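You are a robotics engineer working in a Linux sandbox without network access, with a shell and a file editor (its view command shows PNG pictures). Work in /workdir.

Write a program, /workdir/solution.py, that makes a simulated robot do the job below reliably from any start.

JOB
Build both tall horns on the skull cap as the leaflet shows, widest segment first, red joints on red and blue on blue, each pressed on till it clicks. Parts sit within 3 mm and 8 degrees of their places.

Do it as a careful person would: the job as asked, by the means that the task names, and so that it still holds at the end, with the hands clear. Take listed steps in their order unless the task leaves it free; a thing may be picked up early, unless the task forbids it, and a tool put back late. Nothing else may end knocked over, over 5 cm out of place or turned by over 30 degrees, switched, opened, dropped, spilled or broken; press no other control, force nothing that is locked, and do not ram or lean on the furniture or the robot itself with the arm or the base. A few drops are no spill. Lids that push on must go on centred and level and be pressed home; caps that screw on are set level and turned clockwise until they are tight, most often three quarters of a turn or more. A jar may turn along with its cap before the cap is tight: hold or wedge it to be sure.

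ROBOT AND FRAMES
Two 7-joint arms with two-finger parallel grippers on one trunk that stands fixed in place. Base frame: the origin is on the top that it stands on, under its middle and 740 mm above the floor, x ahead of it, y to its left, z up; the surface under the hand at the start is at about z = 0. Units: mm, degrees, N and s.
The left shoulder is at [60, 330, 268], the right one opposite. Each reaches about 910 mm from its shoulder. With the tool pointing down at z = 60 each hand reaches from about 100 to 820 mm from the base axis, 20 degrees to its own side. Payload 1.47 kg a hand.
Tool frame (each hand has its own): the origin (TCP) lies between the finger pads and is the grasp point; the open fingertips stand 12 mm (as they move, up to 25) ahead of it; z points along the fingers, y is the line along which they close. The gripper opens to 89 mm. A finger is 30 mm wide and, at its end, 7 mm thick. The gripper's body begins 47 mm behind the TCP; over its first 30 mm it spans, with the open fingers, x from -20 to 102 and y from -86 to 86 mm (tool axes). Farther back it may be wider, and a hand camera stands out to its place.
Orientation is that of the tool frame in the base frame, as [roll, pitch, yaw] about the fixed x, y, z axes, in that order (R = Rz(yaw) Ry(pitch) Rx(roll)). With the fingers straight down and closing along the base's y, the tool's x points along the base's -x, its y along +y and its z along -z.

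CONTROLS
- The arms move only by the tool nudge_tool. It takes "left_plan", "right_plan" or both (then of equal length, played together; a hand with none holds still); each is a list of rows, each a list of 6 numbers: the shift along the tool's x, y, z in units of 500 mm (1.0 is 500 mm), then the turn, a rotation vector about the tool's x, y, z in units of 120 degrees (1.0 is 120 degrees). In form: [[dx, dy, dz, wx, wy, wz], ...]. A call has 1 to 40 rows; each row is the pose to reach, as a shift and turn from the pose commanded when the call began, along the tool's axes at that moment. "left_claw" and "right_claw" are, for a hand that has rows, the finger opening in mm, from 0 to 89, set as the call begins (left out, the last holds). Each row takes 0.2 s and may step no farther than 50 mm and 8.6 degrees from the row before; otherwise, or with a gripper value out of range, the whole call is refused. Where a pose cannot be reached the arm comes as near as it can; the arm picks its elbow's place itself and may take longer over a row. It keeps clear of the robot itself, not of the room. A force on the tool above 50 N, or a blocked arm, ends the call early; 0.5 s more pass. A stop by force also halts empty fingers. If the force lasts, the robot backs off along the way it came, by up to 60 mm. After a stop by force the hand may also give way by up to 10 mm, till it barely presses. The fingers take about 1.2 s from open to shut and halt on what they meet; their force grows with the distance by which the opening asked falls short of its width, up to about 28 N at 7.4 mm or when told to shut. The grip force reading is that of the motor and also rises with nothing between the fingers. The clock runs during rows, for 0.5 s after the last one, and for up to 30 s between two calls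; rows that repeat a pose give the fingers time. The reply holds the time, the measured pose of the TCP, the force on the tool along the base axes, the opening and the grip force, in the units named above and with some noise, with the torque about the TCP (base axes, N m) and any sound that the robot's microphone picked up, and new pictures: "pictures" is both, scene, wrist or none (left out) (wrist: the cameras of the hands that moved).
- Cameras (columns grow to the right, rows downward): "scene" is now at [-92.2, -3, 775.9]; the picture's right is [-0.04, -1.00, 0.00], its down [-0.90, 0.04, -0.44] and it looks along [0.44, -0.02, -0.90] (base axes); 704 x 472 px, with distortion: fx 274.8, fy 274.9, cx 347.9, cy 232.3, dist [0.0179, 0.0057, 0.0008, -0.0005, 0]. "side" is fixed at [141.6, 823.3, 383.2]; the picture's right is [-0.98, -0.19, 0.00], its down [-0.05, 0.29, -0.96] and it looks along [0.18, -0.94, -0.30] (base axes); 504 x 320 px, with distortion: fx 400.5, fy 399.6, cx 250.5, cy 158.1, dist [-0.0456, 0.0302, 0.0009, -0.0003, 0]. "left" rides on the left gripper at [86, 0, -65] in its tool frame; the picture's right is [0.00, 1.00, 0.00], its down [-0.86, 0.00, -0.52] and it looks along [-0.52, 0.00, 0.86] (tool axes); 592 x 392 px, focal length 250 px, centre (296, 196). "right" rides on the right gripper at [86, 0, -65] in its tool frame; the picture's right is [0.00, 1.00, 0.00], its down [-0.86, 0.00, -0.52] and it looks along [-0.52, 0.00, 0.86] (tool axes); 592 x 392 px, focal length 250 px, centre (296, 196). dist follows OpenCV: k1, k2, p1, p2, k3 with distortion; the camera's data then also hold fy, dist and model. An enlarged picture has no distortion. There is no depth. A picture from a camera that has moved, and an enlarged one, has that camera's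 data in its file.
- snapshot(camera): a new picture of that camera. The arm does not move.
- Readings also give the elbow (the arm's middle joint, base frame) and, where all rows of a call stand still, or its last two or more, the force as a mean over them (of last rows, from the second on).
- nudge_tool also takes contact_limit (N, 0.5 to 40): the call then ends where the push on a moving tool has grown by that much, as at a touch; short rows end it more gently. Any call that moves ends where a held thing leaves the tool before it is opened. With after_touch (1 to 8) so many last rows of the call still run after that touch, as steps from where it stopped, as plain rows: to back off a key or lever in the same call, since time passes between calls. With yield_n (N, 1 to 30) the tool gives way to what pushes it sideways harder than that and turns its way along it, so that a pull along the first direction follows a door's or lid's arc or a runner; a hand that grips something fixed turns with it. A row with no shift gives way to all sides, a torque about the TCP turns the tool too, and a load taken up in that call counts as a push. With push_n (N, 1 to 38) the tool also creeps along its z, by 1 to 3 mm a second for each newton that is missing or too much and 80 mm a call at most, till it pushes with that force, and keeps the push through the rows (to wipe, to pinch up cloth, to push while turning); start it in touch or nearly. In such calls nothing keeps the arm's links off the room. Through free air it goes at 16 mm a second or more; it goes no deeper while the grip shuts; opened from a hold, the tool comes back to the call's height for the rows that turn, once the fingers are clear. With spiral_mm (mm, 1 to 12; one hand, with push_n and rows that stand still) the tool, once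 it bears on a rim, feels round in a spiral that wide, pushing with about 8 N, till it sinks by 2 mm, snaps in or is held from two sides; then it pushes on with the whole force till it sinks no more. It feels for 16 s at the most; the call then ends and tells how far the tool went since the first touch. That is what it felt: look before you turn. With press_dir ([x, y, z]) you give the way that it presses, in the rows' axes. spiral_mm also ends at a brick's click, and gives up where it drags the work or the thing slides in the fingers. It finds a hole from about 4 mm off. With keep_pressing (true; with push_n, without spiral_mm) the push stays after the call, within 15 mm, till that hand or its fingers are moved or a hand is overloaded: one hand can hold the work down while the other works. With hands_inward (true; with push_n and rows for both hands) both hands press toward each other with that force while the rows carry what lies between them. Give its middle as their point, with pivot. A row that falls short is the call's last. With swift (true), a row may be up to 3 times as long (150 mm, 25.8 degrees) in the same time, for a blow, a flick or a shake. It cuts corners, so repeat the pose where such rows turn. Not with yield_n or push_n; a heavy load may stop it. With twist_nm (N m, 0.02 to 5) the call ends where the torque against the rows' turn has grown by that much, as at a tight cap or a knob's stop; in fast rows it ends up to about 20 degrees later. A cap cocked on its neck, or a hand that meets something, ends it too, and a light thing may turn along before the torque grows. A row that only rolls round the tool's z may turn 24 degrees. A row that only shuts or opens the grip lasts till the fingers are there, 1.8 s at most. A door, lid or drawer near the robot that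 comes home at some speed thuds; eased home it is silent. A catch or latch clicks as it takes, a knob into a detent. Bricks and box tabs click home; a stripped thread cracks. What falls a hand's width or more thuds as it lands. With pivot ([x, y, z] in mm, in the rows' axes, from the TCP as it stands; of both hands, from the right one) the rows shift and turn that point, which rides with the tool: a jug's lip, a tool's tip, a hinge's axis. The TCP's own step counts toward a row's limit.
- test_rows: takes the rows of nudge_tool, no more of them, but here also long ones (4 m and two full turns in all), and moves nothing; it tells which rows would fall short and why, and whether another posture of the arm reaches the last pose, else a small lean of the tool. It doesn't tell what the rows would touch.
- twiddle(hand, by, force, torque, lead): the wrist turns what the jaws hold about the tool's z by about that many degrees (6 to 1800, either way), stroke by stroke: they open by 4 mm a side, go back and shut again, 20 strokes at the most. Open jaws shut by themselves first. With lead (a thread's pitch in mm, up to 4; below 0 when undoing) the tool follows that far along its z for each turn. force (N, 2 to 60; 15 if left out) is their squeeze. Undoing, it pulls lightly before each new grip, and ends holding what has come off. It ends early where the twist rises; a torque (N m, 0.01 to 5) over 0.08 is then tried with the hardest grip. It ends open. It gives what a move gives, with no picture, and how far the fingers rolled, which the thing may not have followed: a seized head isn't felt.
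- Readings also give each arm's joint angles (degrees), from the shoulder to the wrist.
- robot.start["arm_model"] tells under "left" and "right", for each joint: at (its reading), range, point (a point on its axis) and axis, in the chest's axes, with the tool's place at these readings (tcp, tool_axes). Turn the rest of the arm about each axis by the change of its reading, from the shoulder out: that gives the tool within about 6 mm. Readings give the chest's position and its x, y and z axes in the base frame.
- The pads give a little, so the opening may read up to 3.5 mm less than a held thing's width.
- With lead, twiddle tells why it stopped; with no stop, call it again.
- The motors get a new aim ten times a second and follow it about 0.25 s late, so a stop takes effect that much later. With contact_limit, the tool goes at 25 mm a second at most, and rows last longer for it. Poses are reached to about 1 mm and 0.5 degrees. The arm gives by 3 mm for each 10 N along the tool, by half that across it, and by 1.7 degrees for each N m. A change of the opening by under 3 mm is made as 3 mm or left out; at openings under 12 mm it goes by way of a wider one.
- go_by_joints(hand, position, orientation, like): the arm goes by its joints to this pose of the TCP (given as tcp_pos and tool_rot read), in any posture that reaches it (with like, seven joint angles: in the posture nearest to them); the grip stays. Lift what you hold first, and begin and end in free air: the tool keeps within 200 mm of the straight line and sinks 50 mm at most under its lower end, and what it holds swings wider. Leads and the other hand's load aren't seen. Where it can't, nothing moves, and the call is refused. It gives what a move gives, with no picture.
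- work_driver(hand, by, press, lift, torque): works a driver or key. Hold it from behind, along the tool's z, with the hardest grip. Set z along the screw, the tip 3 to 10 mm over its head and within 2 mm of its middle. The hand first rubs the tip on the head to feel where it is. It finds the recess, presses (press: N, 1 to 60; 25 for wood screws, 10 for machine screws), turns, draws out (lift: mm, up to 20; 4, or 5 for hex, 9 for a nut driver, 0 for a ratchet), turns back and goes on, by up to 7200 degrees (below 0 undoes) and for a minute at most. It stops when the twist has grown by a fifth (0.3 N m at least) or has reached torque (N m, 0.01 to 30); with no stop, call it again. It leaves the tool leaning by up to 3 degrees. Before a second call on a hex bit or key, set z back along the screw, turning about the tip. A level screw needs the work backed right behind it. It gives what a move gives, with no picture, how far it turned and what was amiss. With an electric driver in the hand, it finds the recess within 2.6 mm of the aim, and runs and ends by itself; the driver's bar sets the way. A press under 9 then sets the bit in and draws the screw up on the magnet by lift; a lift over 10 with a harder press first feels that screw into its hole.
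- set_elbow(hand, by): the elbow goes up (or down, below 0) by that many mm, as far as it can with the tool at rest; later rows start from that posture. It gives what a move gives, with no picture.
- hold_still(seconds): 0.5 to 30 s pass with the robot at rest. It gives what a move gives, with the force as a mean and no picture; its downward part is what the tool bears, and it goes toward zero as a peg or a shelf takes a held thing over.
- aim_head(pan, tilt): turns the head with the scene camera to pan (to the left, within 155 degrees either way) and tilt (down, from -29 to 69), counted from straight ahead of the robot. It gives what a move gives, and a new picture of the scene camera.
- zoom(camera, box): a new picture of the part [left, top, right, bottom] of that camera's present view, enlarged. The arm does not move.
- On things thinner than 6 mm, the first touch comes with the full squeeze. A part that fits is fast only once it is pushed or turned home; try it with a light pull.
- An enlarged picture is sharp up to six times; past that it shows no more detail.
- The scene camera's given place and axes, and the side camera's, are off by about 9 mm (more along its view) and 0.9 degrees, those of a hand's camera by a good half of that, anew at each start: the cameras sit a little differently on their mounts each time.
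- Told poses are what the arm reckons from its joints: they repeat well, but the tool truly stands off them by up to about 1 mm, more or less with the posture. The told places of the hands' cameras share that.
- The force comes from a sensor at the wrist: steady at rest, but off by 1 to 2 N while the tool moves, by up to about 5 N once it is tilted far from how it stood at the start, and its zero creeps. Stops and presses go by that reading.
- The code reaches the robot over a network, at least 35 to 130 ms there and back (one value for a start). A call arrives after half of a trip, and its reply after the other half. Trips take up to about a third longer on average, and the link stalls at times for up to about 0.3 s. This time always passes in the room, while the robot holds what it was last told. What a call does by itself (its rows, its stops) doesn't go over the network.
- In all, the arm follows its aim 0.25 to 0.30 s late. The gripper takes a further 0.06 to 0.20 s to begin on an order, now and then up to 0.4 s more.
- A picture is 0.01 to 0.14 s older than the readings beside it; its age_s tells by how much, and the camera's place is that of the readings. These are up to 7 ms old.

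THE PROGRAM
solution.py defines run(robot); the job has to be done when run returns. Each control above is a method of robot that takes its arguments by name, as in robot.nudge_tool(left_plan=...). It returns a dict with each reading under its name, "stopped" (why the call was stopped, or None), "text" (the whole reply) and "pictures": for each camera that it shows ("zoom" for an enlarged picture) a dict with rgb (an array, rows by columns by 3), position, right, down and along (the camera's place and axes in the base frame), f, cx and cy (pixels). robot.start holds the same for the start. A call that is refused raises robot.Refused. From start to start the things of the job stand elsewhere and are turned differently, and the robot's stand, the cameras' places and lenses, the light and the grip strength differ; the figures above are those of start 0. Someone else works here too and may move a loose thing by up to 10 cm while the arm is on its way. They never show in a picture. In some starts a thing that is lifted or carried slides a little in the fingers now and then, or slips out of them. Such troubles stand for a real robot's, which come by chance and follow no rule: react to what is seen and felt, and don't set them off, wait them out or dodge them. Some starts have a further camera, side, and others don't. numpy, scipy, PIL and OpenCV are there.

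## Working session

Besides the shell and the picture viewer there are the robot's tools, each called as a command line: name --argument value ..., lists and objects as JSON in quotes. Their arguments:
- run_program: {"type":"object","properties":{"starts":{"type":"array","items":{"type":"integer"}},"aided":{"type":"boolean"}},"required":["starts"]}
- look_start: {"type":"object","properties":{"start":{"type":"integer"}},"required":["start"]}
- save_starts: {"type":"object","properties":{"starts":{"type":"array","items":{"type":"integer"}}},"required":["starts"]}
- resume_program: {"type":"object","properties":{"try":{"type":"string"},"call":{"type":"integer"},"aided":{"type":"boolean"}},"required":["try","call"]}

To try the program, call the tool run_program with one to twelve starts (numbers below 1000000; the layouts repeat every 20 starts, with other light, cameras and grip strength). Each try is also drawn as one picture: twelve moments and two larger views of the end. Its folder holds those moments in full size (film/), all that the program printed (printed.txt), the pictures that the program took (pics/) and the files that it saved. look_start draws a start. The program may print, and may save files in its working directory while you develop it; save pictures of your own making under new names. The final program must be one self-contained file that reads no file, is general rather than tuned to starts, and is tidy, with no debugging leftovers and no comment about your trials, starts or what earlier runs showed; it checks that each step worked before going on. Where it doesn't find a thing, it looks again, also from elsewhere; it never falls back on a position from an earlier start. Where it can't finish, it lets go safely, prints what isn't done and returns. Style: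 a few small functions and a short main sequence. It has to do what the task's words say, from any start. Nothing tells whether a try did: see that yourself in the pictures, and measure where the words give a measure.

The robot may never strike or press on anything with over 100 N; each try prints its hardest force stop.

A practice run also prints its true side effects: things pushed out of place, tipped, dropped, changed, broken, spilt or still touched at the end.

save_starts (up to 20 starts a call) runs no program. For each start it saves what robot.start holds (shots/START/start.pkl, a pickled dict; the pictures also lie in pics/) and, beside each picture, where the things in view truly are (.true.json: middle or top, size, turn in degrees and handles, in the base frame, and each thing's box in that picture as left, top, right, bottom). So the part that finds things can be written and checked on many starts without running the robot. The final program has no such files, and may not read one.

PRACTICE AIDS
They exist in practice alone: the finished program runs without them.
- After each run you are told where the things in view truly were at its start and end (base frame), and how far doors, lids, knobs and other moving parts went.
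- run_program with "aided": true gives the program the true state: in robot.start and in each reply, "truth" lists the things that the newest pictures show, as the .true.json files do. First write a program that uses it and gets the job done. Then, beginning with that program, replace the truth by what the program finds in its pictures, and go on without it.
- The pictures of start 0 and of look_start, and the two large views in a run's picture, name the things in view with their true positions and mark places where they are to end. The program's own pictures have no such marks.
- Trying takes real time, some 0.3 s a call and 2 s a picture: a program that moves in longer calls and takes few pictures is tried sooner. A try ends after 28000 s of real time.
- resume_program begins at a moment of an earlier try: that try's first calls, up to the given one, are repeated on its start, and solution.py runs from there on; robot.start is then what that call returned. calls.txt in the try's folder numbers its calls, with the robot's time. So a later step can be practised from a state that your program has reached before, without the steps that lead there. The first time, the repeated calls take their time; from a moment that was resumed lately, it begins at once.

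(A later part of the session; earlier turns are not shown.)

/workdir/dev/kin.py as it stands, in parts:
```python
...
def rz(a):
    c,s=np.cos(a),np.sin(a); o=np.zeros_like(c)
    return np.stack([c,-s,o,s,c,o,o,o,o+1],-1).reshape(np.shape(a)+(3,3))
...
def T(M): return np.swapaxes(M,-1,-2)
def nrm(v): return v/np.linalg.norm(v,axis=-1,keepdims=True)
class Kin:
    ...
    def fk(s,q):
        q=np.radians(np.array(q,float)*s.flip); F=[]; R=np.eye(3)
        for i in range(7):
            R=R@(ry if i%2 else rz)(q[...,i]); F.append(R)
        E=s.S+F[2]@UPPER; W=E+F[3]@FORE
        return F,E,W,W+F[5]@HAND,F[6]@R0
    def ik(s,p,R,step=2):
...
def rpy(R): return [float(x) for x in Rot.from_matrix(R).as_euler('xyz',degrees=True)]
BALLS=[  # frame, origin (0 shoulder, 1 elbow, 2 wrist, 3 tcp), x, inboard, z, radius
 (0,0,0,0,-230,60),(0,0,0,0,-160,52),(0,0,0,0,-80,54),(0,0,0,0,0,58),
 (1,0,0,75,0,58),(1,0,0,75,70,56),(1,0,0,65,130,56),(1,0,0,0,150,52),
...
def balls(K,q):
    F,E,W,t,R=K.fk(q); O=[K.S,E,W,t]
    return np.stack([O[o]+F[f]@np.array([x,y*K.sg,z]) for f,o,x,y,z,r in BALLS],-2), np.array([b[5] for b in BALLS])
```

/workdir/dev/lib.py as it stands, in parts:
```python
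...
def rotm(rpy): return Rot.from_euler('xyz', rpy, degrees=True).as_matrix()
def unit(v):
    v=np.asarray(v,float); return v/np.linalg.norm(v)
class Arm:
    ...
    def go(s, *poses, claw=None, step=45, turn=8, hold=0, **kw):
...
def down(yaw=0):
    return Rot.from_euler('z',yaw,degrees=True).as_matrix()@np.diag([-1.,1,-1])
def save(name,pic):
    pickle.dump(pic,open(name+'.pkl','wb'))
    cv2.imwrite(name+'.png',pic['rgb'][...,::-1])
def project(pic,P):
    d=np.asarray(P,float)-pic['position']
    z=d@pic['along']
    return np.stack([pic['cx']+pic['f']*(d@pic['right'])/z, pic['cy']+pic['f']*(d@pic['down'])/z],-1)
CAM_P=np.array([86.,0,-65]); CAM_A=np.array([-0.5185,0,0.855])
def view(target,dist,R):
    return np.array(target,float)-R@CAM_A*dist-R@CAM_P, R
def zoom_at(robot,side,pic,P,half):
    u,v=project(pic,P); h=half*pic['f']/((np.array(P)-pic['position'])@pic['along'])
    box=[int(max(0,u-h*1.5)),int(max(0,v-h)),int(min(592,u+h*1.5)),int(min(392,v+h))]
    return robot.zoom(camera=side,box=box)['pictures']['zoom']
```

View /workdir/pics/m1.png

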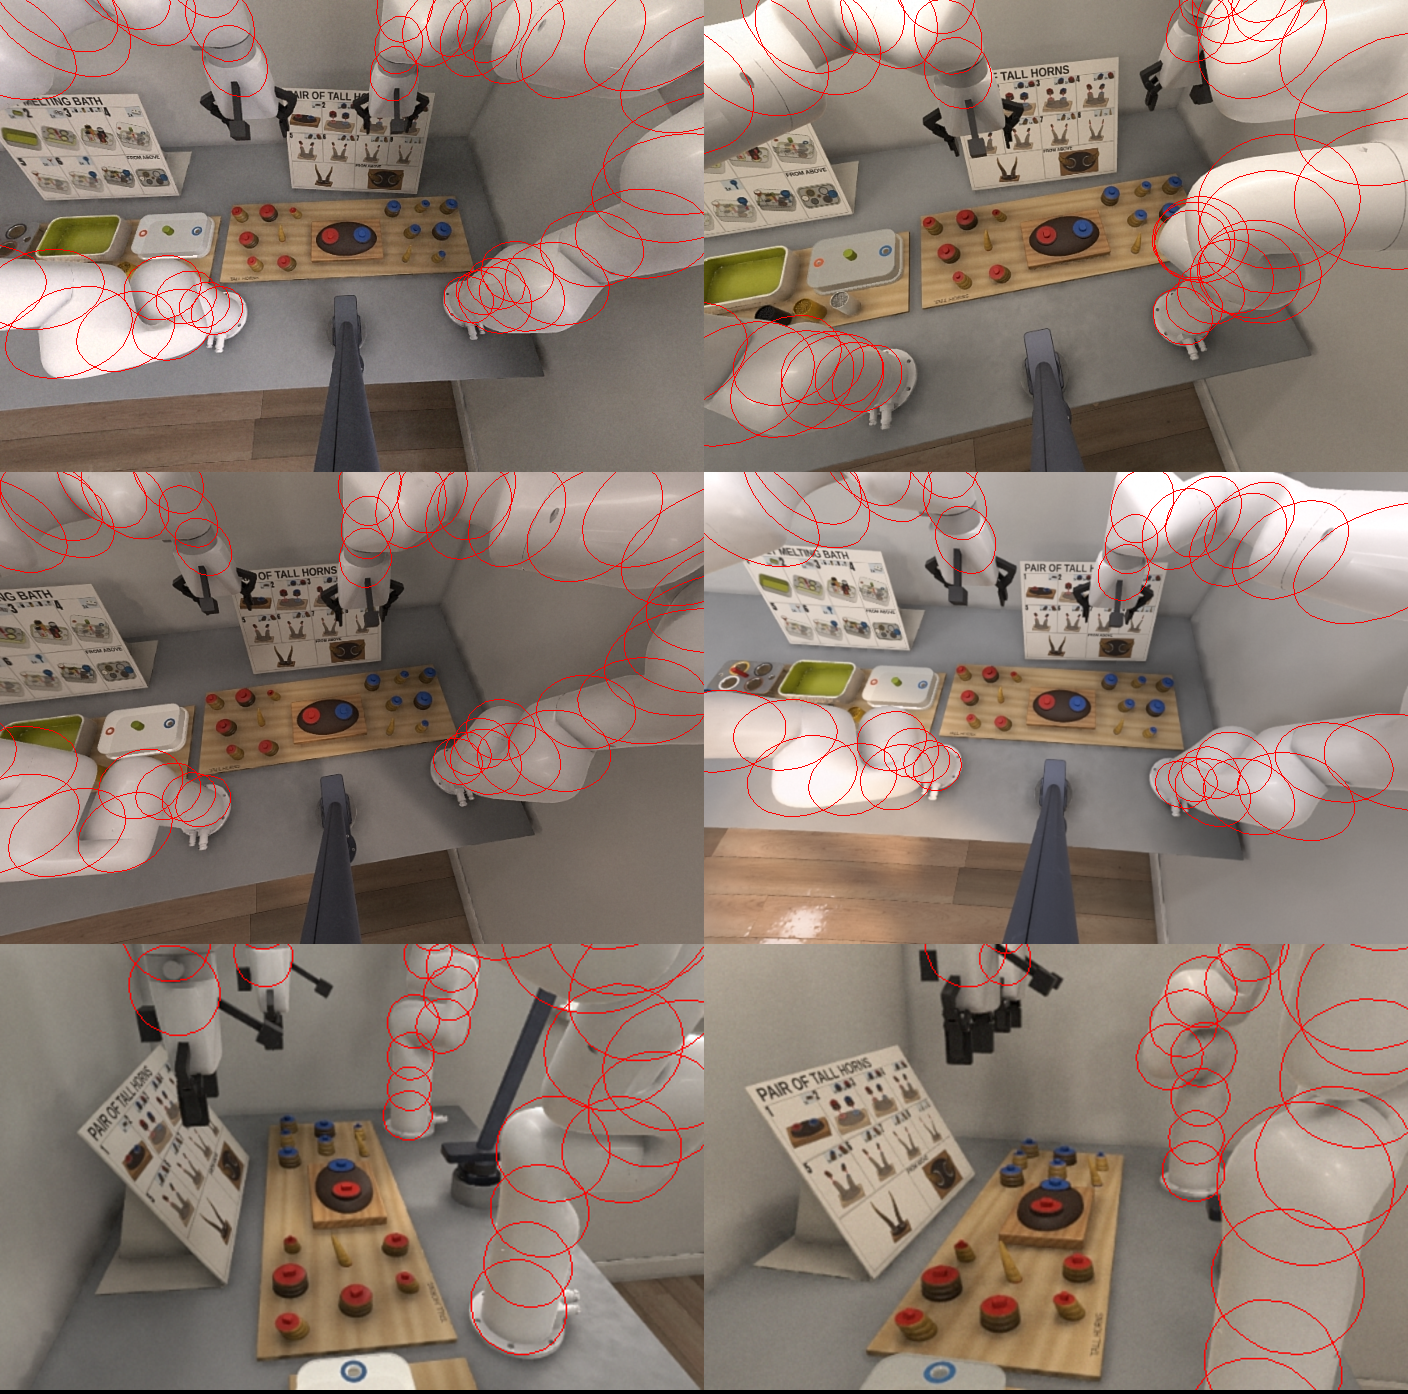

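```bash
cd /workdir; sed -i 's/(0,0,0,0,0,58),/(0,0,0,0,0,58),(0,0,0,-30,-20,60),/' dev/kin.py; cat > dev/mv.py <<'EOF'
class Hand(Arm):
    def __init__(s,robot,side):
        Arm.__init__(s,robot,side); s.K=Kin(side); s.q=np.array(robot.start[side+'_joint angles'])
    def options(s,p,R):
        q=s.K.ik(np.array(p,float),R)
        q=q[(np.abs(q[:,4])<75)&(np.abs(q[:,0])<110)&(np.abs(q[:,2])<110)&(q[:,3]<179)&(np.abs(q[:,6])<168)]
        if not len(q): return None
        B,r=balls(s.K,q); out=(-s.K.sg*B[...,1]+r).max(1); E=s.K.fk(q)[1]
        post=(np.hypot(B[...,1],B[...,0]+0.14*B[...,2])-r).min(1)
        c=np.maximum(out-430,0)*5+np.maximum(70-post,0)*5+np.abs(q[:,4])+0.2*np.abs(q[:,0]-20)+0.2*np.abs(q-s.q)[:3+len(q),:3].max(1)
        return q[c.argmin()]
    def goj(s,p,R):
        q=s.options(p,R)
        if q is None: print('no ik',s.side,p); return None
        s.q=np.array(s.last[s.side+'_joint angles'])
        B,r=balls(s.K,np.linspace(s.q,q,20)); out=(-s.K.sg*B[...,1]+r).max(1); t=s.K.fk(np.linspace(s.q,q,20))[3]
        r=s.robot.go_by_joints(hand=s.side,position=list(map(float,p)),orientation=rpy(R),like=list(map(float,q))); s.last=r; s.p=np.array(p,float); s.R=R
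        s.q=np.array(r[s.side+'_joint angles'])
        if r['stopped'] or np.abs(s.q-q).max()>5 or out[1:].max()>460: print('goj',s.side,p,q.round(),s.q,r['stopped'],out[[0,1,2,-1]].round(),out.max().round(),t[:,2].min().round())
        return r
    def cam(s):
        p=np.array(s.last[s.side+'_tcp_pos']);R=rotm(s.last[s.side+'_tool_rot'])
        a=R@unit(CAM_A)
        return dict(position=p+R@CAM_P,along=a,right=R[:,1],down=np.cross(a,R[:,1]),f=249.6,cx=296,cy=196)
    def shot(s,P,half):
        z=zoom_at(s.robot,s.side,s.cam(),P,half); z['tcp']=s.last[s.side+'_tcp_pos']; z['rot']=s.last[s.side+'_tool_rot']; z['side']=s.side
        return z
    def park(s): return s.goj((510,-300*s.K.sg,420),down(-90*s.K.sg))
def tilt(yaw,pitch=0,roll=0): return down(yaw)@Rot.from_euler('xy',[roll,pitch],degrees=True).as_matrix()
EOF
cat > dev/e3.py <<'EOF'
def run(robot):
    L,R=Hand(robot,'left'),Hand(robot,'right')
    R.goj(R.p,R.R) if False else None
    R.park(); L.park()
    save('scene',robot.snapshot(camera='scene')['pictures']['scene'])
    parts=[t for t in robot.start['truth'] if 'jointed' in t['name']]
    cap=[t for t in robot.start['truth'] if 'cap' in t['name']][0]
    c=np.array([*cap['centre'][:2],54.])
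    for H in (L,R):
        sg=H.K.sg; data=[]
        H.goj(c+[0,0,150],down(-90*sg))
        for yaw,pitch,roll,d in [(-90,0,0,170),(-90,0,0,260),(-90,-25,0,190),(-90,15,0,190),(-135,0,0,190),(180,0,0,170),(180,0,20,190),(180,0,-20,190),(135,0,0,190),(90,0,0,170),(-45,0,0,190),(0,0,0,170)]:
            if H.goj(*view(c,d,tilt(yaw*sg,pitch,roll))) is None: continue
            H.go((H.p,H.R))
            for k in (1,-1): z=H.shot(c+[0,48*k,0],36); z['what']=('cap',k); data.append(z)
        H.go((H.p+[0,0,60],H.R))
        for i,t in enumerate(parts):
            x,y,_=t['centre']; near=np.hypot(x-60,abs(y)-330)<260
            if (y*sg<0)==near: continue
            P=np.array([x,y,32.])
            for yaw in (-90,-180,90,0):
                p,Rm=view(P,175,down(yaw*sg))
                if H.options(p,Rm) is None: continue
                try:
                    H.goj(p+[0,0,70],Rm)
                except robot.Refused as e: print('refused',i,yaw,e); continue
                H.go((p,Rm),hold=1)
                z=H.shot(P,42); z['what']=('part',i,t); data.append(z)
                H.go((p+[0,0,70],Rm))
        H.park()
        pickle.dump(data,open(H.side+'.pkl','wb'))
EOF
cat dev/lib.py dev/kin.py dev/mv.py dev/e3.py > solution.py
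cat > /tmp/a.py <<'EOF'
exec(open('solution.py').read())
np.set_printoptions(suppress=True,precision=0,linewidth=150)
class Rb: pass
for i in range(20):
    rb=Rb(); rb.start=pickle.load(open(f'shots/{i}/start.pkl','rb'))
    H=Hand(rb,'right'); q=H.options((510,-300,420),down(-90))
    B,r=balls(H.K,np.linspace(H.q,q,12)); print(i,q,(-B[...,1]+r).max(1))
EOF
python3 /tmp/a.py
```

```text
0 [ 104.   10. -108.   88.   10.   95.  -94.] [447. 448. 448. 446. 443. 439. 435. 430. 425. 419. 414. 409.]
1 [ 104.   10. -108.   88.   10.   95.  -94.] [477. 476. 474. 470. 465. 458. 451. 444. 435. 427. 418. 409.]
2 [ 104.   10. -108.   88.   10.   95.  -94.] [484. 484. 482. 478. 473. 466. 458. 449. 439. 429. 419. 409.]
3 [ 104.   10. -108.   88.   10.   95.  -94.] [487. 486. 483. 479. 472. 465. 457. 448. 438. 428. 418. 409.]
4 [-70.  -8.  68.  88.   7.  95. -92.] [487. 469. 451. 436. 423. 419. 417. 415. 412. 408. 412. 421.]
5 [ 104.   10. -108.   88.   10.   95.  -94.] [482. 484. 484. 481. 476. 469. 460. 451. 440. 430. 419. 409.]
6 [ 104.   10. -108.   88.   10.   95.  -94.] [488. 489. 487. 484. 478. 471. 462. 452. 441. 430. 419. 409.]
7 [-70.  -8.  68.  88.   7.  95. -92.] [426. 421. 416. 411. 407. 403. 403. 402. 402. 404. 412. 421.]
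8 [ 104.   10. -108.   88.   10.   95.  -94.] [535. 530. 523. 515. 505. 494. 481. 468. 454. 439. 424. 409.]
9 [ 104.   10. -108.   88.   10.   95.  -94.] [455. 454. 453. 450. 447. 443. 437. 432. 426. 420. 414. 409.]
10 [ 104.   10. -108.   88.   10.   95.  -94.] [470. 468. 465. 461. 456. 450. 444. 437. 430. 423. 416. 409.]
11 [-70.  -8.  68.  88.   7.  95. -92.] [488. 471. 455. 440. 427. 419. 418. 415. 412. 409. 413. 421.]
12 [ 104.   10. -108.   88.   10.   95.  -94.] [483. 485. 485. 482. 477. 470. 461. 451. 441. 430. 419. 409.]
13 [-70.  -8.  68.  88.   7.  95. -92.] [489. 472. 455. 440. 428. 419. 418. 415. 412. 409. 413. 421.]
14 [ 104.   10. -108.   88.   10.   95.  -94.] [476. 476. 474. 471. 466. 460. 453. 445. 436. 427. 418. 409.]
15 [ 104.   10. -108.   88.   10.   95.  -94.] [488. 486. 483. 477. 471. 464. 455. 447. 437. 428. 418. 409.]
16 [ 104.   10. -108.   88.   10.   95.  -94.] [488. 488. 486. 482. 476. 469. 460. 450. 440. 429. 419. 409.]
17 [ 104.   10. -108.   88.   10.   95.  -94.] [485. 485. 483. 479. 473. 466. 457. 448. 438. 428. 418. 409.]
18 [ 104.   10. -108.   88.   10.   95.  -94.] [484. 486. 486. 483. 478. 471. 462. 452. 441. 430. 419. 409.]
19 [ 104.   10. -108.   88.   10.   95.  -94.] [489. 489. 486. 482. 476. 468. 460. 450. 440. 430. 419. 409.]
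```

run_program --starts '[0]' --aided true

```text
start 0: the program ran to its end; ended at 381 s after 317 calls; force stops 0; side effects: none; picture: runs/005_start0/film.png
truly, at the start (base frame, mm): red-jointed horn segment middle [365.0, 230.0, 27.0], turned -81.0 degrees; red-jointed horn segment middle [274.0, 281.0, 27.0], turned -62.0 degrees; red-jointed horn segment middle [194.0, 164.0, 27.0], turned -71.0 degrees; red-jointed horn segment middle [363.0, 320.0, 26.0], turned -109.0 degrees; red-jointed horn segment middle [195.0, 254.0, 26.0], turned -104.0 degrees; red-jointed horn segment middle [361.0, 144.0, 26.0], turned -64.0 degrees; red-jointed horn tip middle [283.0, 183.0, 36.0], turned -125.0 degrees; blue-jointed horn segment middle [275.0, -300.0, 27.0], turned -67.0 degrees; blue-jointed horn segment middle [361.0, -161.0, 27.0], turned -69.0 degrees; blue-jointed horn segment middle [361.0, -339.0, 27.0], turned -92.0 degrees; blue-jointed horn segment middle [278.0, -210.0, 26.0], turned -104.0 degrees; blue-jointed horn segment middle [366.0, -255.0, 26.0], turned -105.0 degrees; blue-jointed horn segment middle [194.0, -274.0, 26.0], turned -107.0 degrees; blue-jointed horn tip middle [200.0, -181.0, 36.0], turned -94.0 degrees; tall horn leaflet middle [543.0, -53.0, 133.0], turned -96.0 degrees; skull cap middle [260.0, -10.0, 37.0], turned -90.0 degrees
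truly, at the end (base frame, mm): red-jointed horn segment middle [365.0, 230.0, 27.0], turned -81.0 degrees; red-jointed horn segment middle [274.0, 281.0, 27.0], turned -62.0 degrees; red-jointed horn segment middle [194.0, 164.0, 27.0], turned -71.0 degrees; red-jointed horn segment middle [363.0, 320.0, 26.0], turned -109.0 degrees; red-jointed horn segment middle [195.0, 254.0, 26.0], turned -104.0 degrees; red-jointed horn segment middle [361.0, 144.0, 26.0], turned -64.0 degrees; red-jointed horn tip middle [283.0, 183.0, 36.0], turned -125.0 degrees; blue-jointed horn segment middle [275.0, -300.0, 27.0], turned -67.0 degrees; blue-jointed horn segment middle [361.0, -161.0, 27.0], turned -69.0 degrees; blue-jointed horn segment middle [361.0, -339.0, 27.0], turned -92.0 degrees; blue-jointed horn segment middle [278.0, -210.0, 26.0], turned -104.0 degrees; blue-jointed horn segment middle [366.0, -255.0, 26.0], turned -105.0 degrees; blue-jointed horn segment middle [194.0, -274.0, 26.0], turned -107.0 degrees; blue-jointed horn tip middle [200.0, -181.0, 36.0], turned -94.0 degrees; tall horn leaflet middle [543.0, -53.0, 133.0], turned -96.0 degrees
goj left (510, 300, 420) [ 104.   10. -108.   88.   10.   95.  -94.] [ 100.6   11.6 -106.6   87.6   11.3   95.7  -95.5] None [534. 530. 526. 409.] 534.0 324.0
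goj left [ 273.2625 -210.      186.625 ] [  70.   23.   -2.   93.    1.   64. -112.] [  65.5   23.2    3.5   93.4   -1.4   63.6 -110.6] None [402. 402. 401. 400.] 402.0 187.0
refused 12 -90 it found no way there; nothing moved
refused 12 90 it found no way there; nothing moved
refused 12 0 it found no way there; nothing moved
goj right [260.    -12.145 134.35 ] [ 59. -10.  -1. 144.  -0.  46. 148.] [ 53.6 -10.1   4.1 144.6   1.2  45.5 146.7] None [430. 430. 429. 422.] 430.0 134.0
refused 4 0 it found no way there; nothing moved
goj right (510, -300, 420) [-70.  -8.  68.  88.   7.  95. -92.] [-64.9  -6.6  63.6  88.1   5.9  94.7 -91.1] None [414. 413. 413. 421.] 421.0 187.0
```

```bash
cd /workdir; cat > dev/mont.py <<'EOF'
import numpy as np, cv2
def mont(ims,out,cols=4,w=360,labels=None):
    ims=[cv2.resize(i,(w,int(i.shape[0]*w/i.shape[1])),interpolation=cv2.INTER_AREA) for i in ims]
    h=max(i.shape[0] for i in ims); W=np.zeros((h*((len(ims)+cols-1)//cols),w*cols,3),np.uint8)
    for k,i in enumerate(ims):
        i=i.copy()
        if labels: cv2.putText(i,str(labels[k]),(3,14),0,0.45,(255,255,255),1)
        W[(k//cols)*h:(k//cols)*h+i.shape[0],(k%cols)*w:(k%cols+1)*w]=i
    cv2.imwrite(out,W[...,::-1])
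EOF
cat > /tmp/a.py <<'EOF'
exec(open('dev/lib.py').read()); exec(open('dev/mont.py').read())
np.set_printoptions(suppress=True,precision=2,linewidth=150)
D=pickle.load(open('runs/005_start0/left.pkl','rb'))+pickle.load(open('runs/005_start0/right.pkl','rb'))
for side in ('left','right'):
    X=[]
    for z in D:
        if z['side']!=side: continue
        R=rotm(z['rot']); X.append(np.r_[R.T@(z['position']-z['tcp']),100*R.T@z['along'],100*R.T@z['right']])
    print(side,len(X),np.mean(X,0),np.std(X,0))
print(D[0]['rgb'].shape,D[0]['f'],D[0]['cx'],D[0]['cy'])
P=sorted([z for z in D if z['what'][0]=='part' and z['what'][1]<7],key=lambda z:z['what'][1])
mont([z['rgb'] for z in P],'pics/m1.png',cols=4,w=370,labels=[(z['what'][1],z['side'],z['rot'][2]) for z in P])
EOF
python3 /tmp/a.py
```

```text
left 53 [ 86.59   0.07 -65.57 -51.72  -0.02  85.59  -0.04 100.     0.  ] [0.88 0.99 0.19 0.06 0.06 0.04 0.05 0.   0.06]
right 47 [ 86.45  -0.06 -63.96 -51.69  -0.02  85.6   -0.03 100.     0.01] [0.66 0.71 0.22 0.07 0.07 0.04 0.05 0.   0.08]
(392, 592, 3) 1052.2 298.1 -25.3
```

View /workdir/pics/m1.png

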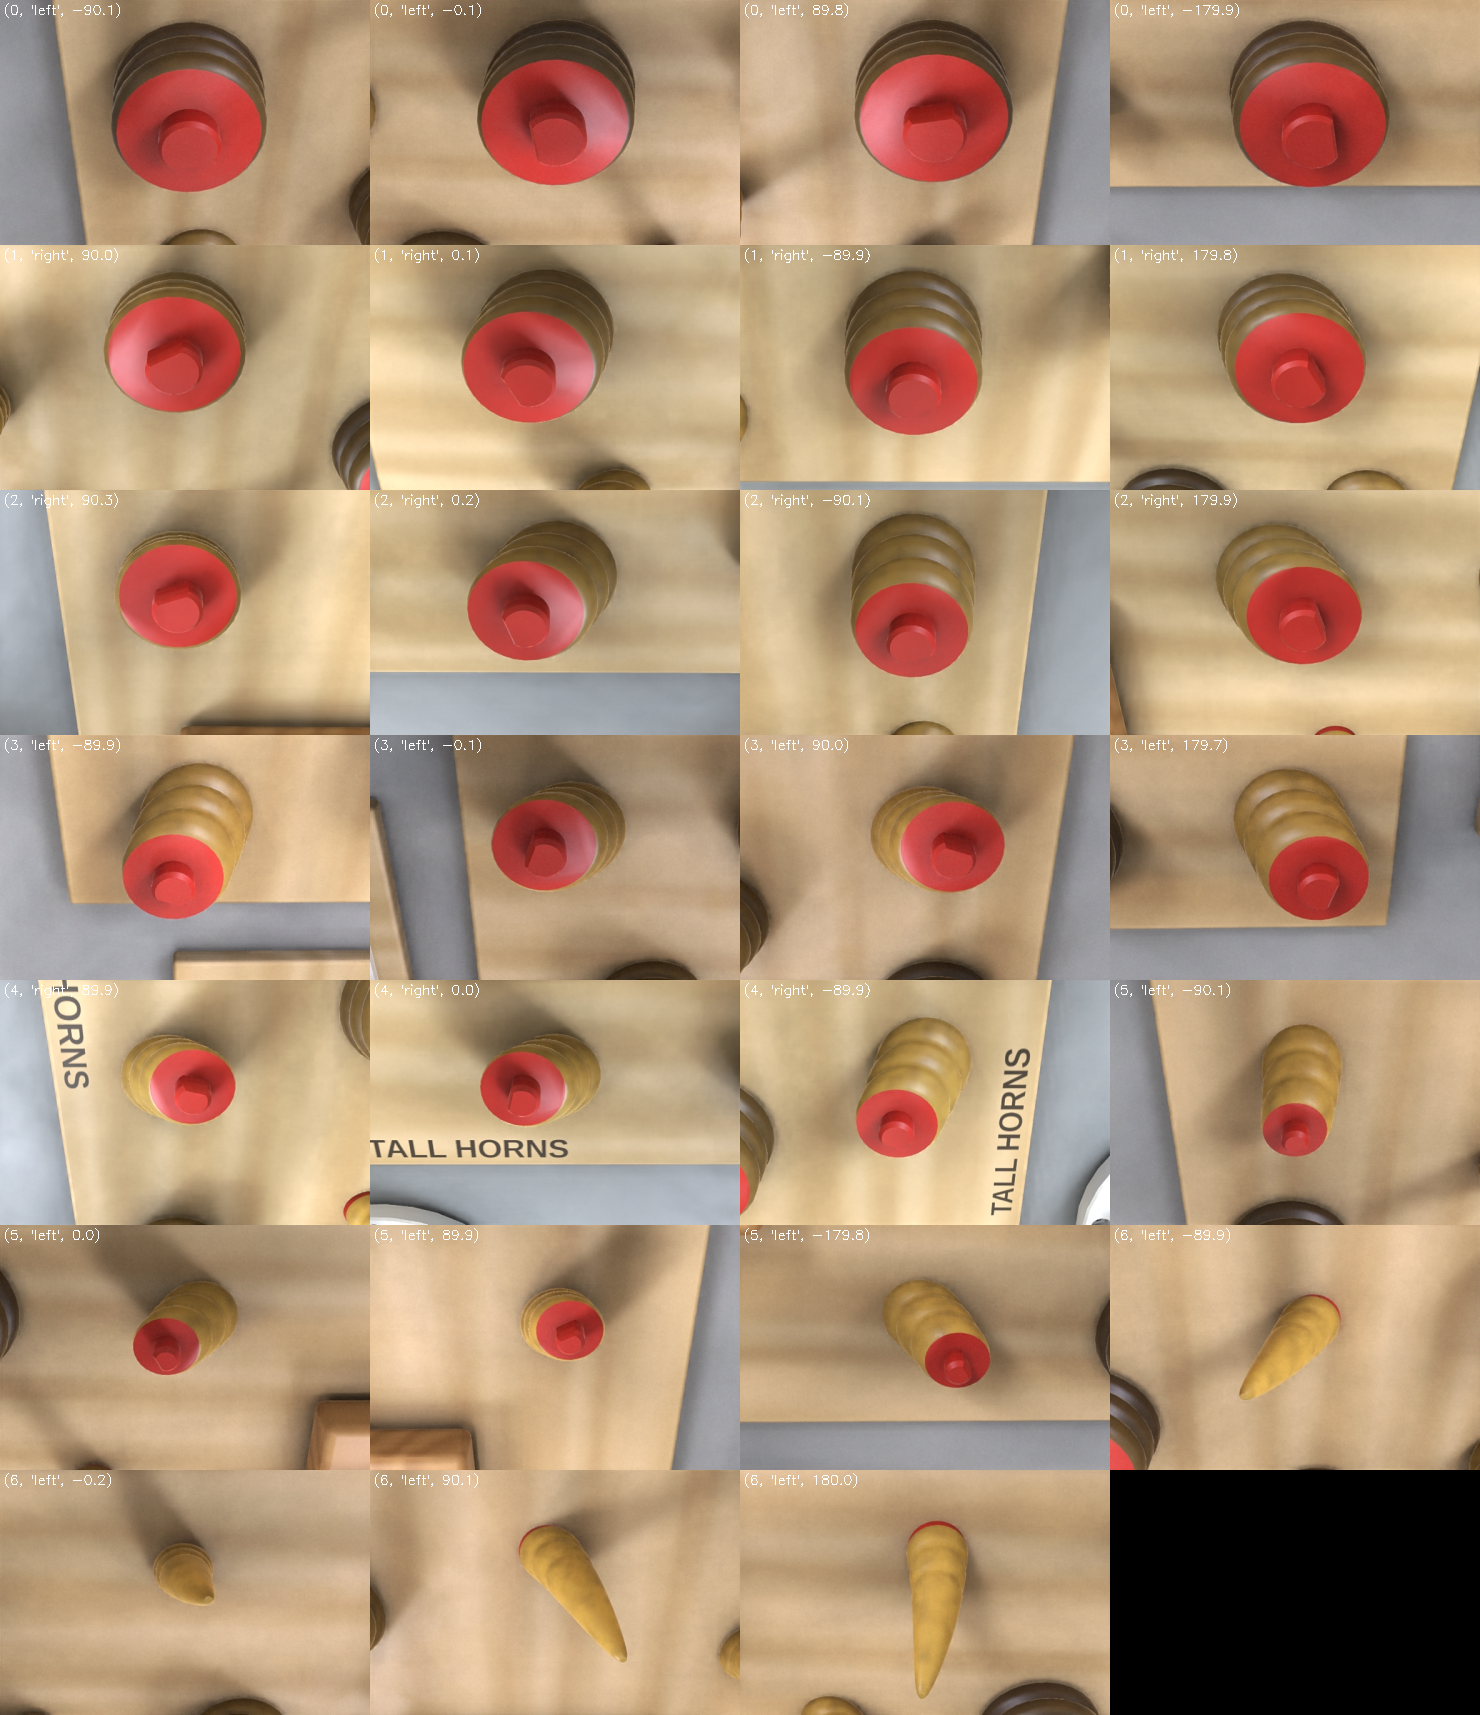

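```bash
cd /workdir; cat > /tmp/a.py <<'EOF'
exec(open('dev/lib.py').read()); exec(open('dev/mont.py').read())
np.set_printoptions(suppress=True,precision=2,linewidth=150)
D=pickle.load(open('runs/005_start0/left.pkl','rb'))+pickle.load(open('runs/005_start0/right.pkl','rb'))
for side in ('left','right'):
    A=[];b=[]
    for z in D:
        if z['side']!=side: continue
        R=rotm(z['rot']); A.append(np.c_[R,np.eye(3)]); b.append(z['position']-z['tcp'])
    A=np.concatenate(A);b=np.concatenate(b); x=np.linalg.lstsq(A,b,rcond=None)[0]; e=(A@x-b).reshape(-1,3); print(side,x,e.std(0))
    for z in [z for z in D if z['side']==side][::4]:
        R=rotm(z['rot']); print(z['tcp'],z['rot'],R.T@(z['position']-z['tcp']),z['position']-z['tcp']-R@[86,0,-65])
for i in range(8):
    s=pickle.load(open(f'shots/{i}/start.pkl','rb'))
    print([ (rotm(s[k+'_tool_rot']).T@(s['pictures'][k]['position']-s[k+'_tcp_pos'])) for k in ('left','right')])
EOF
python3 /tmp/a.py
```

```text
left [ 86.35   0.08 -65.03   0.89  -0.98   0.54] [0.17 0.2  0.16]
[260.1, -11.9, 134.0] [179.9, -0.1, -90.1] [ 87.51  -0.54 -65.65] [ 0.54 -1.51  0.65]
[259.8, -62.7, 136.9] [-179.9, 24.8, -89.9] [ 87.14  -0.73 -66.04] [ 0.73 -1.47  0.47]
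[268.5, -18.9, 151.1] [-179.9, -0.1, -45.0] [ 87.58   0.38 -65.65] [ 0.85 -1.39  0.65]
[272.6, -42.9, 145.6] [-160.2, -0.1, -0.3] [ 87.23   0.89 -65.84] [ 1.22 -1.13  0.49]
[268.6, -1.1, 151.3] [-180.0, 0.0, 44.9] [ 86.48   1.19 -65.8 ] [ 1.18 -0.5   0.8 ]
[251.1, -18.8, 151.9] [-179.9, 0.2, -135.0] [ 86.18  -1.25 -65.4 ] [ 0.75 -1.01  0.4 ]
[364.6, 225.6, 116.0] [179.9, 0.0, -90.1] [ 87.2   -0.84 -65.8 ] [ 0.84 -1.2   0.8 ]
[363.0, 315.2, 116.8] [-179.9, 0.0, -89.9] [ 87.2   -0.76 -65.7 ] [ 0.76 -1.2   0.7 ]
[360.7, 139.0, 116.9] [180.0, 0.0, -90.1] [ 87.2   -0.85 -65.6 ] [ 0.85 -1.2   0.6 ]
[283.1, 178.2, 117.0] [180.0, 0.1, -89.9] [ 87.29  -0.45 -65.15] [ 0.45 -1.29  0.15]
[274.9, -303.9, 116.4] [179.9, -0.2, -89.9] [ 87.63  -0.83 -65.3 ] [ 0.84 -1.63  0.3 ]
[278.1, -214.5, 116.4] [-179.9, -0.1, -89.9] [ 87.32  -1.36 -65.75] [ 1.36 -1.31  0.75]
[198.6, -273.7, 116.4] [-180.0, 0.2, 0.0] [ 87.27   0.9  -65.41] [ 1.27 -0.9   0.4 ]
[195.6, -180.5, 116.3] [-179.9, 0.0, 179.8] [ 85.6   -1.01 -65.6 ] [ 0.4  -1.01  0.6 ]
right [ 86.26   0.01 -64.85   0.33   0.89  -0.91] [0.14 0.17 0.19]
[259.8, -8.3, 134.3] [-179.9, -0.2, 90.1] [ 87.32   0.44 -63.9 ] [ 0.44  1.33 -1.1 ]
[260.3, 43.1, 137.2] [-179.8, 25.0, 90.2] [ 87.56   0.55 -64.22] [ 0.54  1.09 -1.36]
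[269.0, -0.8, 151.2] [179.9, 0.1, 45.2] [ 86.86  -0.43 -64.05] [ 0.3   0.92 -0.95]
[272.6, -43.2, 145.7] [-160.1, -0.1, 0.1] [ 86.57  -0.49 -63.79] [ 0.57  0.87 -0.97]
[268.9, -18.7, 151.2] [179.9, 0.2, -45.1] [ 85.62  -0.74 -64.2 ] [ 0.25  0.8  -0.8 ]
[251.1, -1.4, 151.4] [-180.0, 0.0, 134.9] [ 86.48   0.77 -63.9 ] [ 0.2   0.88 -1.1 ]
[274.0, 285.6, 116.1] [180.0, -0.1, 90.0] [ 87.41   0.5  -63.95] [ 0.5   1.41 -1.05]
[194.3, 168.7, 116.3] [-179.9, -0.2, 90.3] [ 87.12   0.34 -64.1 ] [ 0.34  1.13 -0.9 ]
[194.6, 258.4, 116.7] [179.9, 0.0, 89.9] [ 87.2    0.46 -63.5 ] [ 0.46  1.2  -1.5 ]
[365.2, -161.0, 116.7] [-179.8, 0.1, 0.0] [ 86.59  -1.02 -63.95] [ 0.59  1.03 -1.05]
[365.2, -339.0, 116.9] [-180.0, 0.1, 0.0] [ 86.69  -1.   -63.85] [ 0.69  1.   -1.15]
[370.0, -255.0, 116.7] [-180.0, 0.1, -0.2] [ 86.48  -1.2  -63.95] [ 0.49  1.2  -1.05]
[array([ 85.58,  -1.16, -65.55]), array([ 86.1 ,   0.81, -64.  ])]
[array([ 85.59,  -0.64, -65.55]), array([ 84.4,   0.5, -61.2])]
[array([ 85.2 ,   0.25, -65.1 ]), array([ 86.9 ,   0.75, -64.1 ])]
[array([ 85.72,  -1.17, -65.65]), array([ 86.2,   0.7, -63.9])]
[array([ 85.5 ,  -1.01, -65.5 ]), array([ 86.1,   0.8, -64.3])]
[array([ 85.28,   0.55, -65.55]), array([ 87.21,   0.3 , -63.95])]
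[array([ 85.6,   0.9, -65.6]), array([ 87.21,   0.24, -63.85])]
[array([ 85.2 ,  -0.25, -65.3 ]), array([ 86.5,   0.6, -64. ])]
```

```bash
cd /workdir; cat > dev/vis.py <<'EOF'
from scipy.optimize import least_squares
from scipy import ndimage as ndi
def tint(rgb,colour):
    L=np.log(cv2.GaussianBlur(rgb.astype(np.float32),(0,0),1.0)+12)
    return L[...,0]+0.5*L[...,2]-1.5*L[...,1] if colour=='red' else L[...,2]-L[...,0]
def rays(pic,uv):
    uv=np.asarray(uv,float)
    return pic['along']+((uv[...,:1]-pic['cx'])*pic['right']+(uv[...,1:]-pic['cy'])*pic['down'])/pic['f']
def on_plane(pic,uv,z):
    d=rays(pic,uv); return pic['position']+d*((z-pic['position'][2])/d[...,2:])
def fixcam(pic,x):
    A=np.array([pic['right'],pic['down'],pic['along']]).T
    B=A@Rot.from_rotvec(np.radians(x[3:6])).as_matrix()
    return dict(pic,position=pic['position']+A@x[:3],right=B[:,0],down=B[:,1],along=B[:,2])
def blob_edge(pic,colour,near):
    t=tint(pic['rgb'],colour); m=(t>0.5).astype(np.uint8)
    n,lab,st,ce=cv2.connectedComponentsWithStats(m)
    k=1+np.argmin(np.linalg.norm(ce[1:]-near,axis=1)+1e4*(st[1:,4]<300))
    c=max(cv2.findContours((lab==k).astype(np.uint8),cv2.RETR_EXTERNAL,cv2.CHAIN_APPROX_NONE)[0],key=len)[:,0].astype(float)
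    tg=np.roll(c,-5,0)-np.roll(c,5,0); nr=nrm(np.c_[-tg[:,1],tg[:,0]])
    if ((c-c.mean(0))*nr).sum()<0: nr=-nr
    s=np.arange(-5,5.01,0.5); P=c[:,None]+nr[:,None]*s[:,None]
    im=pic['rgb'].astype(np.float32)
    V=cv2.remap(im,P[...,0].astype(np.float32),P[...,1].astype(np.float32),cv2.INTER_LINEAR,borderMode=cv2.BORDER_REPLICATE)
    a,b=V[:,:4].mean(1),V[:,-4:].mean(1); d=a-b
    w=((V-b[:,None])*d[:,None]).sum(2)/((d*d).sum(1)[:,None]+1e-6)
    off=np.trapezoid(np.clip(w,-0.2,1.2),s,axis=1)-5
    e=c+nr*off[:,None]
    h,wd=t.shape; ok=(c[:,0]>5)&(c[:,0]<wd-6)&(c[:,1]>5)&(c[:,1]<h-6)
    return e[ok][::3]
EOF
cat > /tmp/cal.py <<'EOF'
for f in ('lib','kin','vis','mont'): exec(open(f'dev/{f}.py').read())
np.set_printoptions(suppress=True,precision=2,linewidth=150)
CAL={}
for side in ('left','right'):
  for mode in ('cam','tcp'):
   for half in (0,0.5):
    D=[dict(z) for z in pickle.load(open(f'runs/005_start0/{side}.pkl','rb')) if z['what'][0]=='cap']
    for z in D:
        k=z['what'][1]; z['e']=blob_edge(z,'red' if k>0 else 'blue',project(z,[260,-10+48*k,54]))+half
        if mode=='tcp': z['position']=z['tcp']+rotm(z['rot'])@[86.3,0,-65]
    def res(x,split=False):
        out=[]
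        for z in D:
            c=x[6:9] if z['what'][1]>0 else x[9:12]
            P=on_plane(fixcam(z,x),z['e'],c[2]); out.append(np.linalg.norm(P-c,axis=1)-x[12])
        return out if split else np.concatenate(out)
    r=least_squares(res,[0]*6+[260,38,54,260,-58,54,25],loss='soft_l1',f_scale=0.1)
    print(side,mode,half,r.x,np.abs(r.fun).mean().round(3))
    if half==0.5: CAL[side,mode]=r.x[:6]
    if half==0.5: print(np.array([np.abs(e).mean() for e in res(r.x,True)]))
pickle.dump(CAL,open('dev/cal0.pkl','wb'))
EOF
python3 /tmp/cal.py
```

```text
left cam 0 [ -4.12   1.59  13.26   0.19   0.79   0.19 261.08  34.75  56.15 261.28 -56.77  56.13  23.84] 0.551
left cam 0.5 [ -4.19   1.51  13.29   0.19   0.79   0.19 261.08  34.75  56.15 261.29 -56.76  56.13  23.84] 0.551
[0.22 0.21 0.04 0.06 0.66 0.29 0.06 0.1  0.18 0.15 0.07 4.85 0.16 0.27 0.26 2.95 0.13 0.08 0.05 0.13 0.08 0.1  0.22 0.3 ]
left tcp 0 [ -3.82   1.7   12.69   0.21   0.75   0.25 260.21  35.74  55.77 260.32 -55.96  55.78  23.89] 0.531
left tcp 0.5 [ -3.9    1.62  12.72   0.22   0.75   0.25 260.21  35.73  55.76 260.32 -55.95  55.78  23.89] 0.531
[0.08 0.07 0.06 0.07 0.64 0.3  0.06 0.05 0.19 0.08 0.11 4.9  0.11 0.23 0.35 3.06 0.08 0.1  0.14 0.12 0.15 0.09 0.06 0.06]
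right cam 0 [  3.36   1.69   9.89  -0.11   0.14  -0.05 260.22  36.99  54.36 260.23 -54.49  54.2   23.83] 0.505
right cam 0.5 [  3.28   1.62   9.89  -0.11   0.14  -0.05 260.22  36.99  54.36 260.23 -54.49  54.2   23.83] 0.505
[0.05 0.09 0.04 0.07 0.04 0.39 0.2  0.17 0.08 0.13 0.1  3.   0.17 0.06 0.06 4.88 0.25 0.21 0.08 0.09 0.06 0.09 0.13 0.13]
right tcp 0 [  3.26   1.59   9.8   -0.18   0.18  -0.12 259.86  36.09  55.5  260.01 -55.45  55.4   23.84] 0.518
right tcp 0.5 [  3.17   1.51   9.83  -0.18   0.18  -0.13 259.86  36.08  55.5  260.01 -55.44  55.4   23.84] 0.518
[0.12 0.11 0.08 0.04 0.16 0.59 0.22 0.21 0.09 0.11 0.1  2.99 0.17 0.08 0.22 4.81 0.12 0.09 0.1  0.12 0.12 0.14 0.06 0.04]<string>:10: RuntimeWarning: invalid value encountered in divide
```

```bash
cd /workdir; cat > /tmp/cal.py <<'EOF'
for f in ('lib','kin','vis','mont'): exec(open(f'dev/{f}.py').read())
np.set_printoptions(suppress=True,precision=2,linewidth=170)
CAL={}
for side in ('left','right'):
  for mode in ('cam','tcp'):
   for fs in (0,1):
    D=[dict(z) for z in pickle.load(open(f'runs/005_start0/{side}.pkl','rb')) if z['what'][0]=='cap']
    for z in D:
        k=z['what'][1]; z['e']=blob_edge(z,'red' if k>0 else 'blue',project(z,[260,-10+48*k,54]))+0.5
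        if mode=='tcp': z['position']=z['tcp']+rotm(z['rot'])@[86.3,0,-65]
    if mode=='cam' and fs==0 and side=='left':
        ims=[]
        for z in D:
            im=z['rgb'].copy()
            for e in z['e']: cv2.circle(im,(int(e[0]),int(e[1])),2,(0,255,0),-1)
            ims.append(im)
        mont(ims,'pics/m1.png',6,240)
    def res(x,split=False):
        out=[]
        for z in D:
            c=x[6:9] if z['what'][1]>0 else x[9:12]
            P=on_plane(dict(fixcam(z,x),f=z['f']*(1+fs*x[13]/100)),z['e'],c[2]); out.append(np.linalg.norm(P-c,axis=1)-x[12])
        return out if split else np.concatenate(out)
    r=least_squares(res,[0]*6+[260,38,54,260,-58,54,25,0],loss='soft_l1',f_scale=0.1)
    r=least_squares(res,r.x,loss='cauchy',f_scale=0.15)
    print(side,mode,fs,r.x,np.median(np.abs(r.fun)).round(3))
    if fs==0: CAL[side,mode]=r.x[:6]
pickle.dump(CAL,open('dev/cal0.pkl','wb'))
EOF
python3 /tmp/cal.py 2>/dev/null
```

```text
left cam 0 [ -4.22   1.42  12.68   0.17   0.79   0.06 260.98  34.95  56.06 261.39 -56.93  56.07  23.94   0.  ] 0.12
left cam 1 [ -4.25   1.48  12.62   0.19   0.8    0.04 260.95  35.3   56.15 261.41 -57.3   56.16  24.13  -0.82] 0.118
left tcp 0 [ -3.99   1.58  12.16   0.21   0.78   0.11 260.08  35.88  55.75 260.43 -56.12  55.82  23.98   0.  ] 0.094
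left tcp 1 [ -3.99   1.57  12.15   0.2    0.77   0.11 260.08  35.84  55.74 260.43 -56.08  55.81  23.96   0.09] 0.095
right cam 0 [  3.31   1.54   9.45  -0.12   0.13  -0.11 260.17  37.11  54.32 260.25 -54.64  54.15  23.91   0.  ] 0.089
right cam 1 [  3.31   1.56   9.42  -0.12   0.14  -0.12 260.17  37.2   54.35 260.26 -54.74  54.16  23.96  -0.21] 0.088
right tcp 0 [  3.19   1.39   9.26  -0.21   0.18  -0.22 259.79  36.24  55.45 260.08 -55.61  55.34  23.93   0.  ] 0.106
right tcp 1 [  3.18   1.3    9.38  -0.22   0.18  -0.22 259.78  35.9   55.3  260.08 -55.26  55.18  23.75   0.8 ] 0.099
```

View /workdir/pics/m1.png

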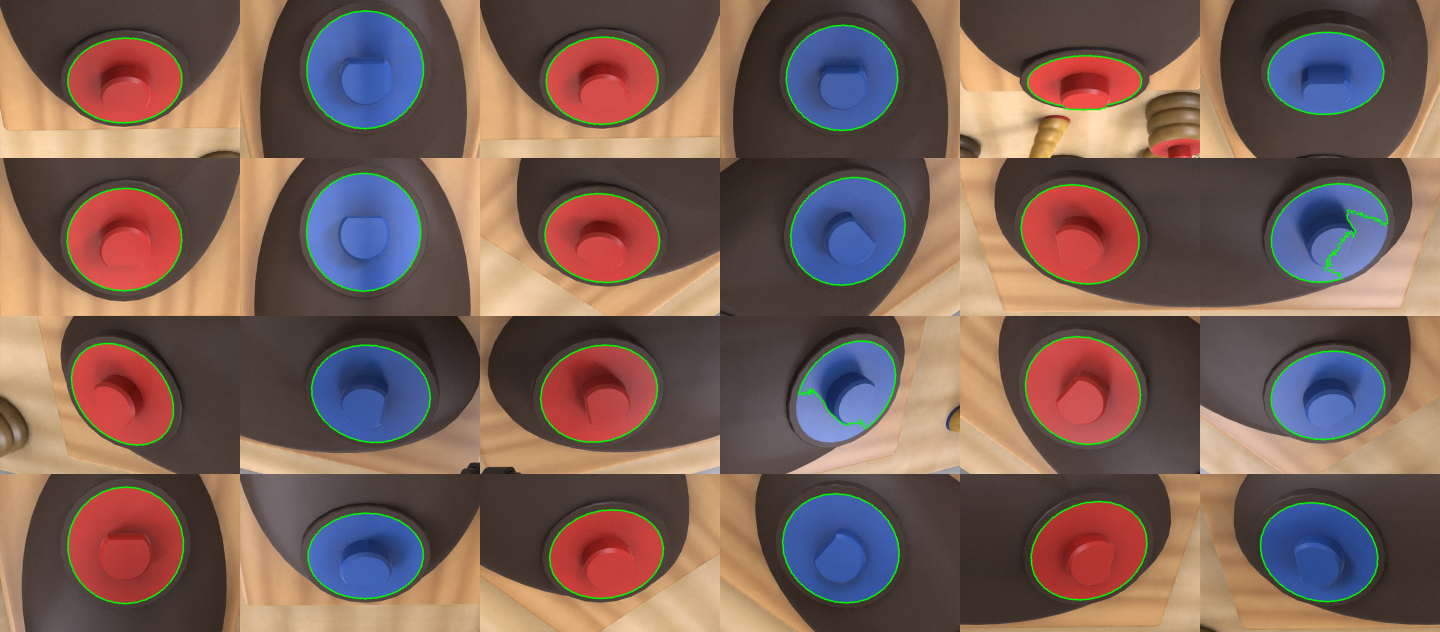

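```bash
cd /workdir; cat > dev/load.py <<'EOF'
for f in ('lib','kin','vis','mont'): exec(open(f'dev/{f}.py').read())
np.set_printoptions(suppress=True,precision=2,linewidth=170)
import warnings; warnings.simplefilter('ignore')
CAL=pickle.load(open('dev/cal0.pkl','rb'))
D=[]
for side in ('left','right'):
    for z in pickle.load(open(f'runs/005_start0/{side}.pkl','rb')):
        z['position']=z['tcp']+rotm(z['rot'])@[86.3,0,-65]
        z=fixcam(z,CAL[side,'tcp']); z['cx']-=.5; z['cy']-=.5; D.append(z)
EOF
cat > /tmp/a.py <<'EOF'
exec(open('dev/load.py').read())
out={}
for i in range(14):
    V=[z for z in D if z['what'][0]=='part' and z['what'][1]==i]; t=V[0]['what'][2]
    if 'tip' in t['name']: continue
    col='red' if i<7 else 'blue'
    E=[blob_edge(z,col,project(z,[*t['centre'][:2],36])) for z in V]
    f=lambda x:np.concatenate([np.linalg.norm(on_plane(z,e,x[2])-x[:3],axis=1)-x[3] for z,e in zip(V,E)])
    r=least_squares(f,[*t['centre'][:2],36,20],loss='soft_l1',f_scale=0.1); r=least_squares(f,r.x,loss='cauchy',f_scale=0.1)
    a=np.radians(t['yaw']); d=r.x[:2]-t['centre'][:2]
    print(i,len(V),V[0]['side'],r.x,np.median(np.abs(r.fun)).round(3),t['size'],rz(-a)[:2,:2]@d)
    out[i]=r.x
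pickle.dump(out,open('dev/faces.pkl','wb'))
S=[z for z in D if z['what'][0]=='part']
sel=[[z for z in S if z['what'][1]==i][k] for i,k in [(0,2),(0,0),(3,3),(5,2),(9,1),(13,0)]]
mont([z['rgb'][20:380,100:500] for z in sel],'pics/m1.png',3,500)
EOF
python3 /tmp/a.py
```

```text
0 4 left [365.75 232.32  36.24  22.87] 0.102 [54.0, 54.0, 36.0] [-2.17  1.1 ]
1 4 right [274.2  285.91  36.86  20.59] 0.075 [52.0, 49.0, 36.0] [-4.24  2.48]
2 4 right [195.09 170.4   36.36  18.3 ] 0.079 [51.0, 46.0, 36.0] [-5.69  3.12]
3 4 left [369.28 325.48  36.38  15.89] 0.091 [49.0, 42.0, 35.0] [-7.23  4.16]
4 3 right [200.82 260.86  36.53  13.18] 0.072 [44.0, 38.0, 35.0] [-8.07  3.99]
5 4 left [363.33 152.1   36.5   10.22] 0.081 [35.0, 33.0, 35.0] [-6.26  5.65]
7 4 left [ 276.13 -301.91   37.56   22.86] 0.104 [54.0, 54.0, 36.0] [2.2 0.3]
8 4 right [ 363.99 -163.73   36.05   20.65] 0.074 [52.0, 49.0, 36.0] [3.62 1.81]
9 4 right [ 363.45 -344.18   36.06   18.32] 0.062 [51.0, 46.0, 36.0] [5.09 2.63]
10 4 left [ 279.53 -219.02   37.09   15.89] 0.131 [49.0, 42.0, 35.0] [8.38 3.67]
11 4 right [ 368.17 -263.56   35.98   13.17] 0.08 [44.0, 38.0, 35.0] [7.71 4.31]
12 1 left [ 277.46 -269.69  171.54    0.  ] 0.0 [35.0, 33.0, 35.0] [-28.52  78.55]
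```

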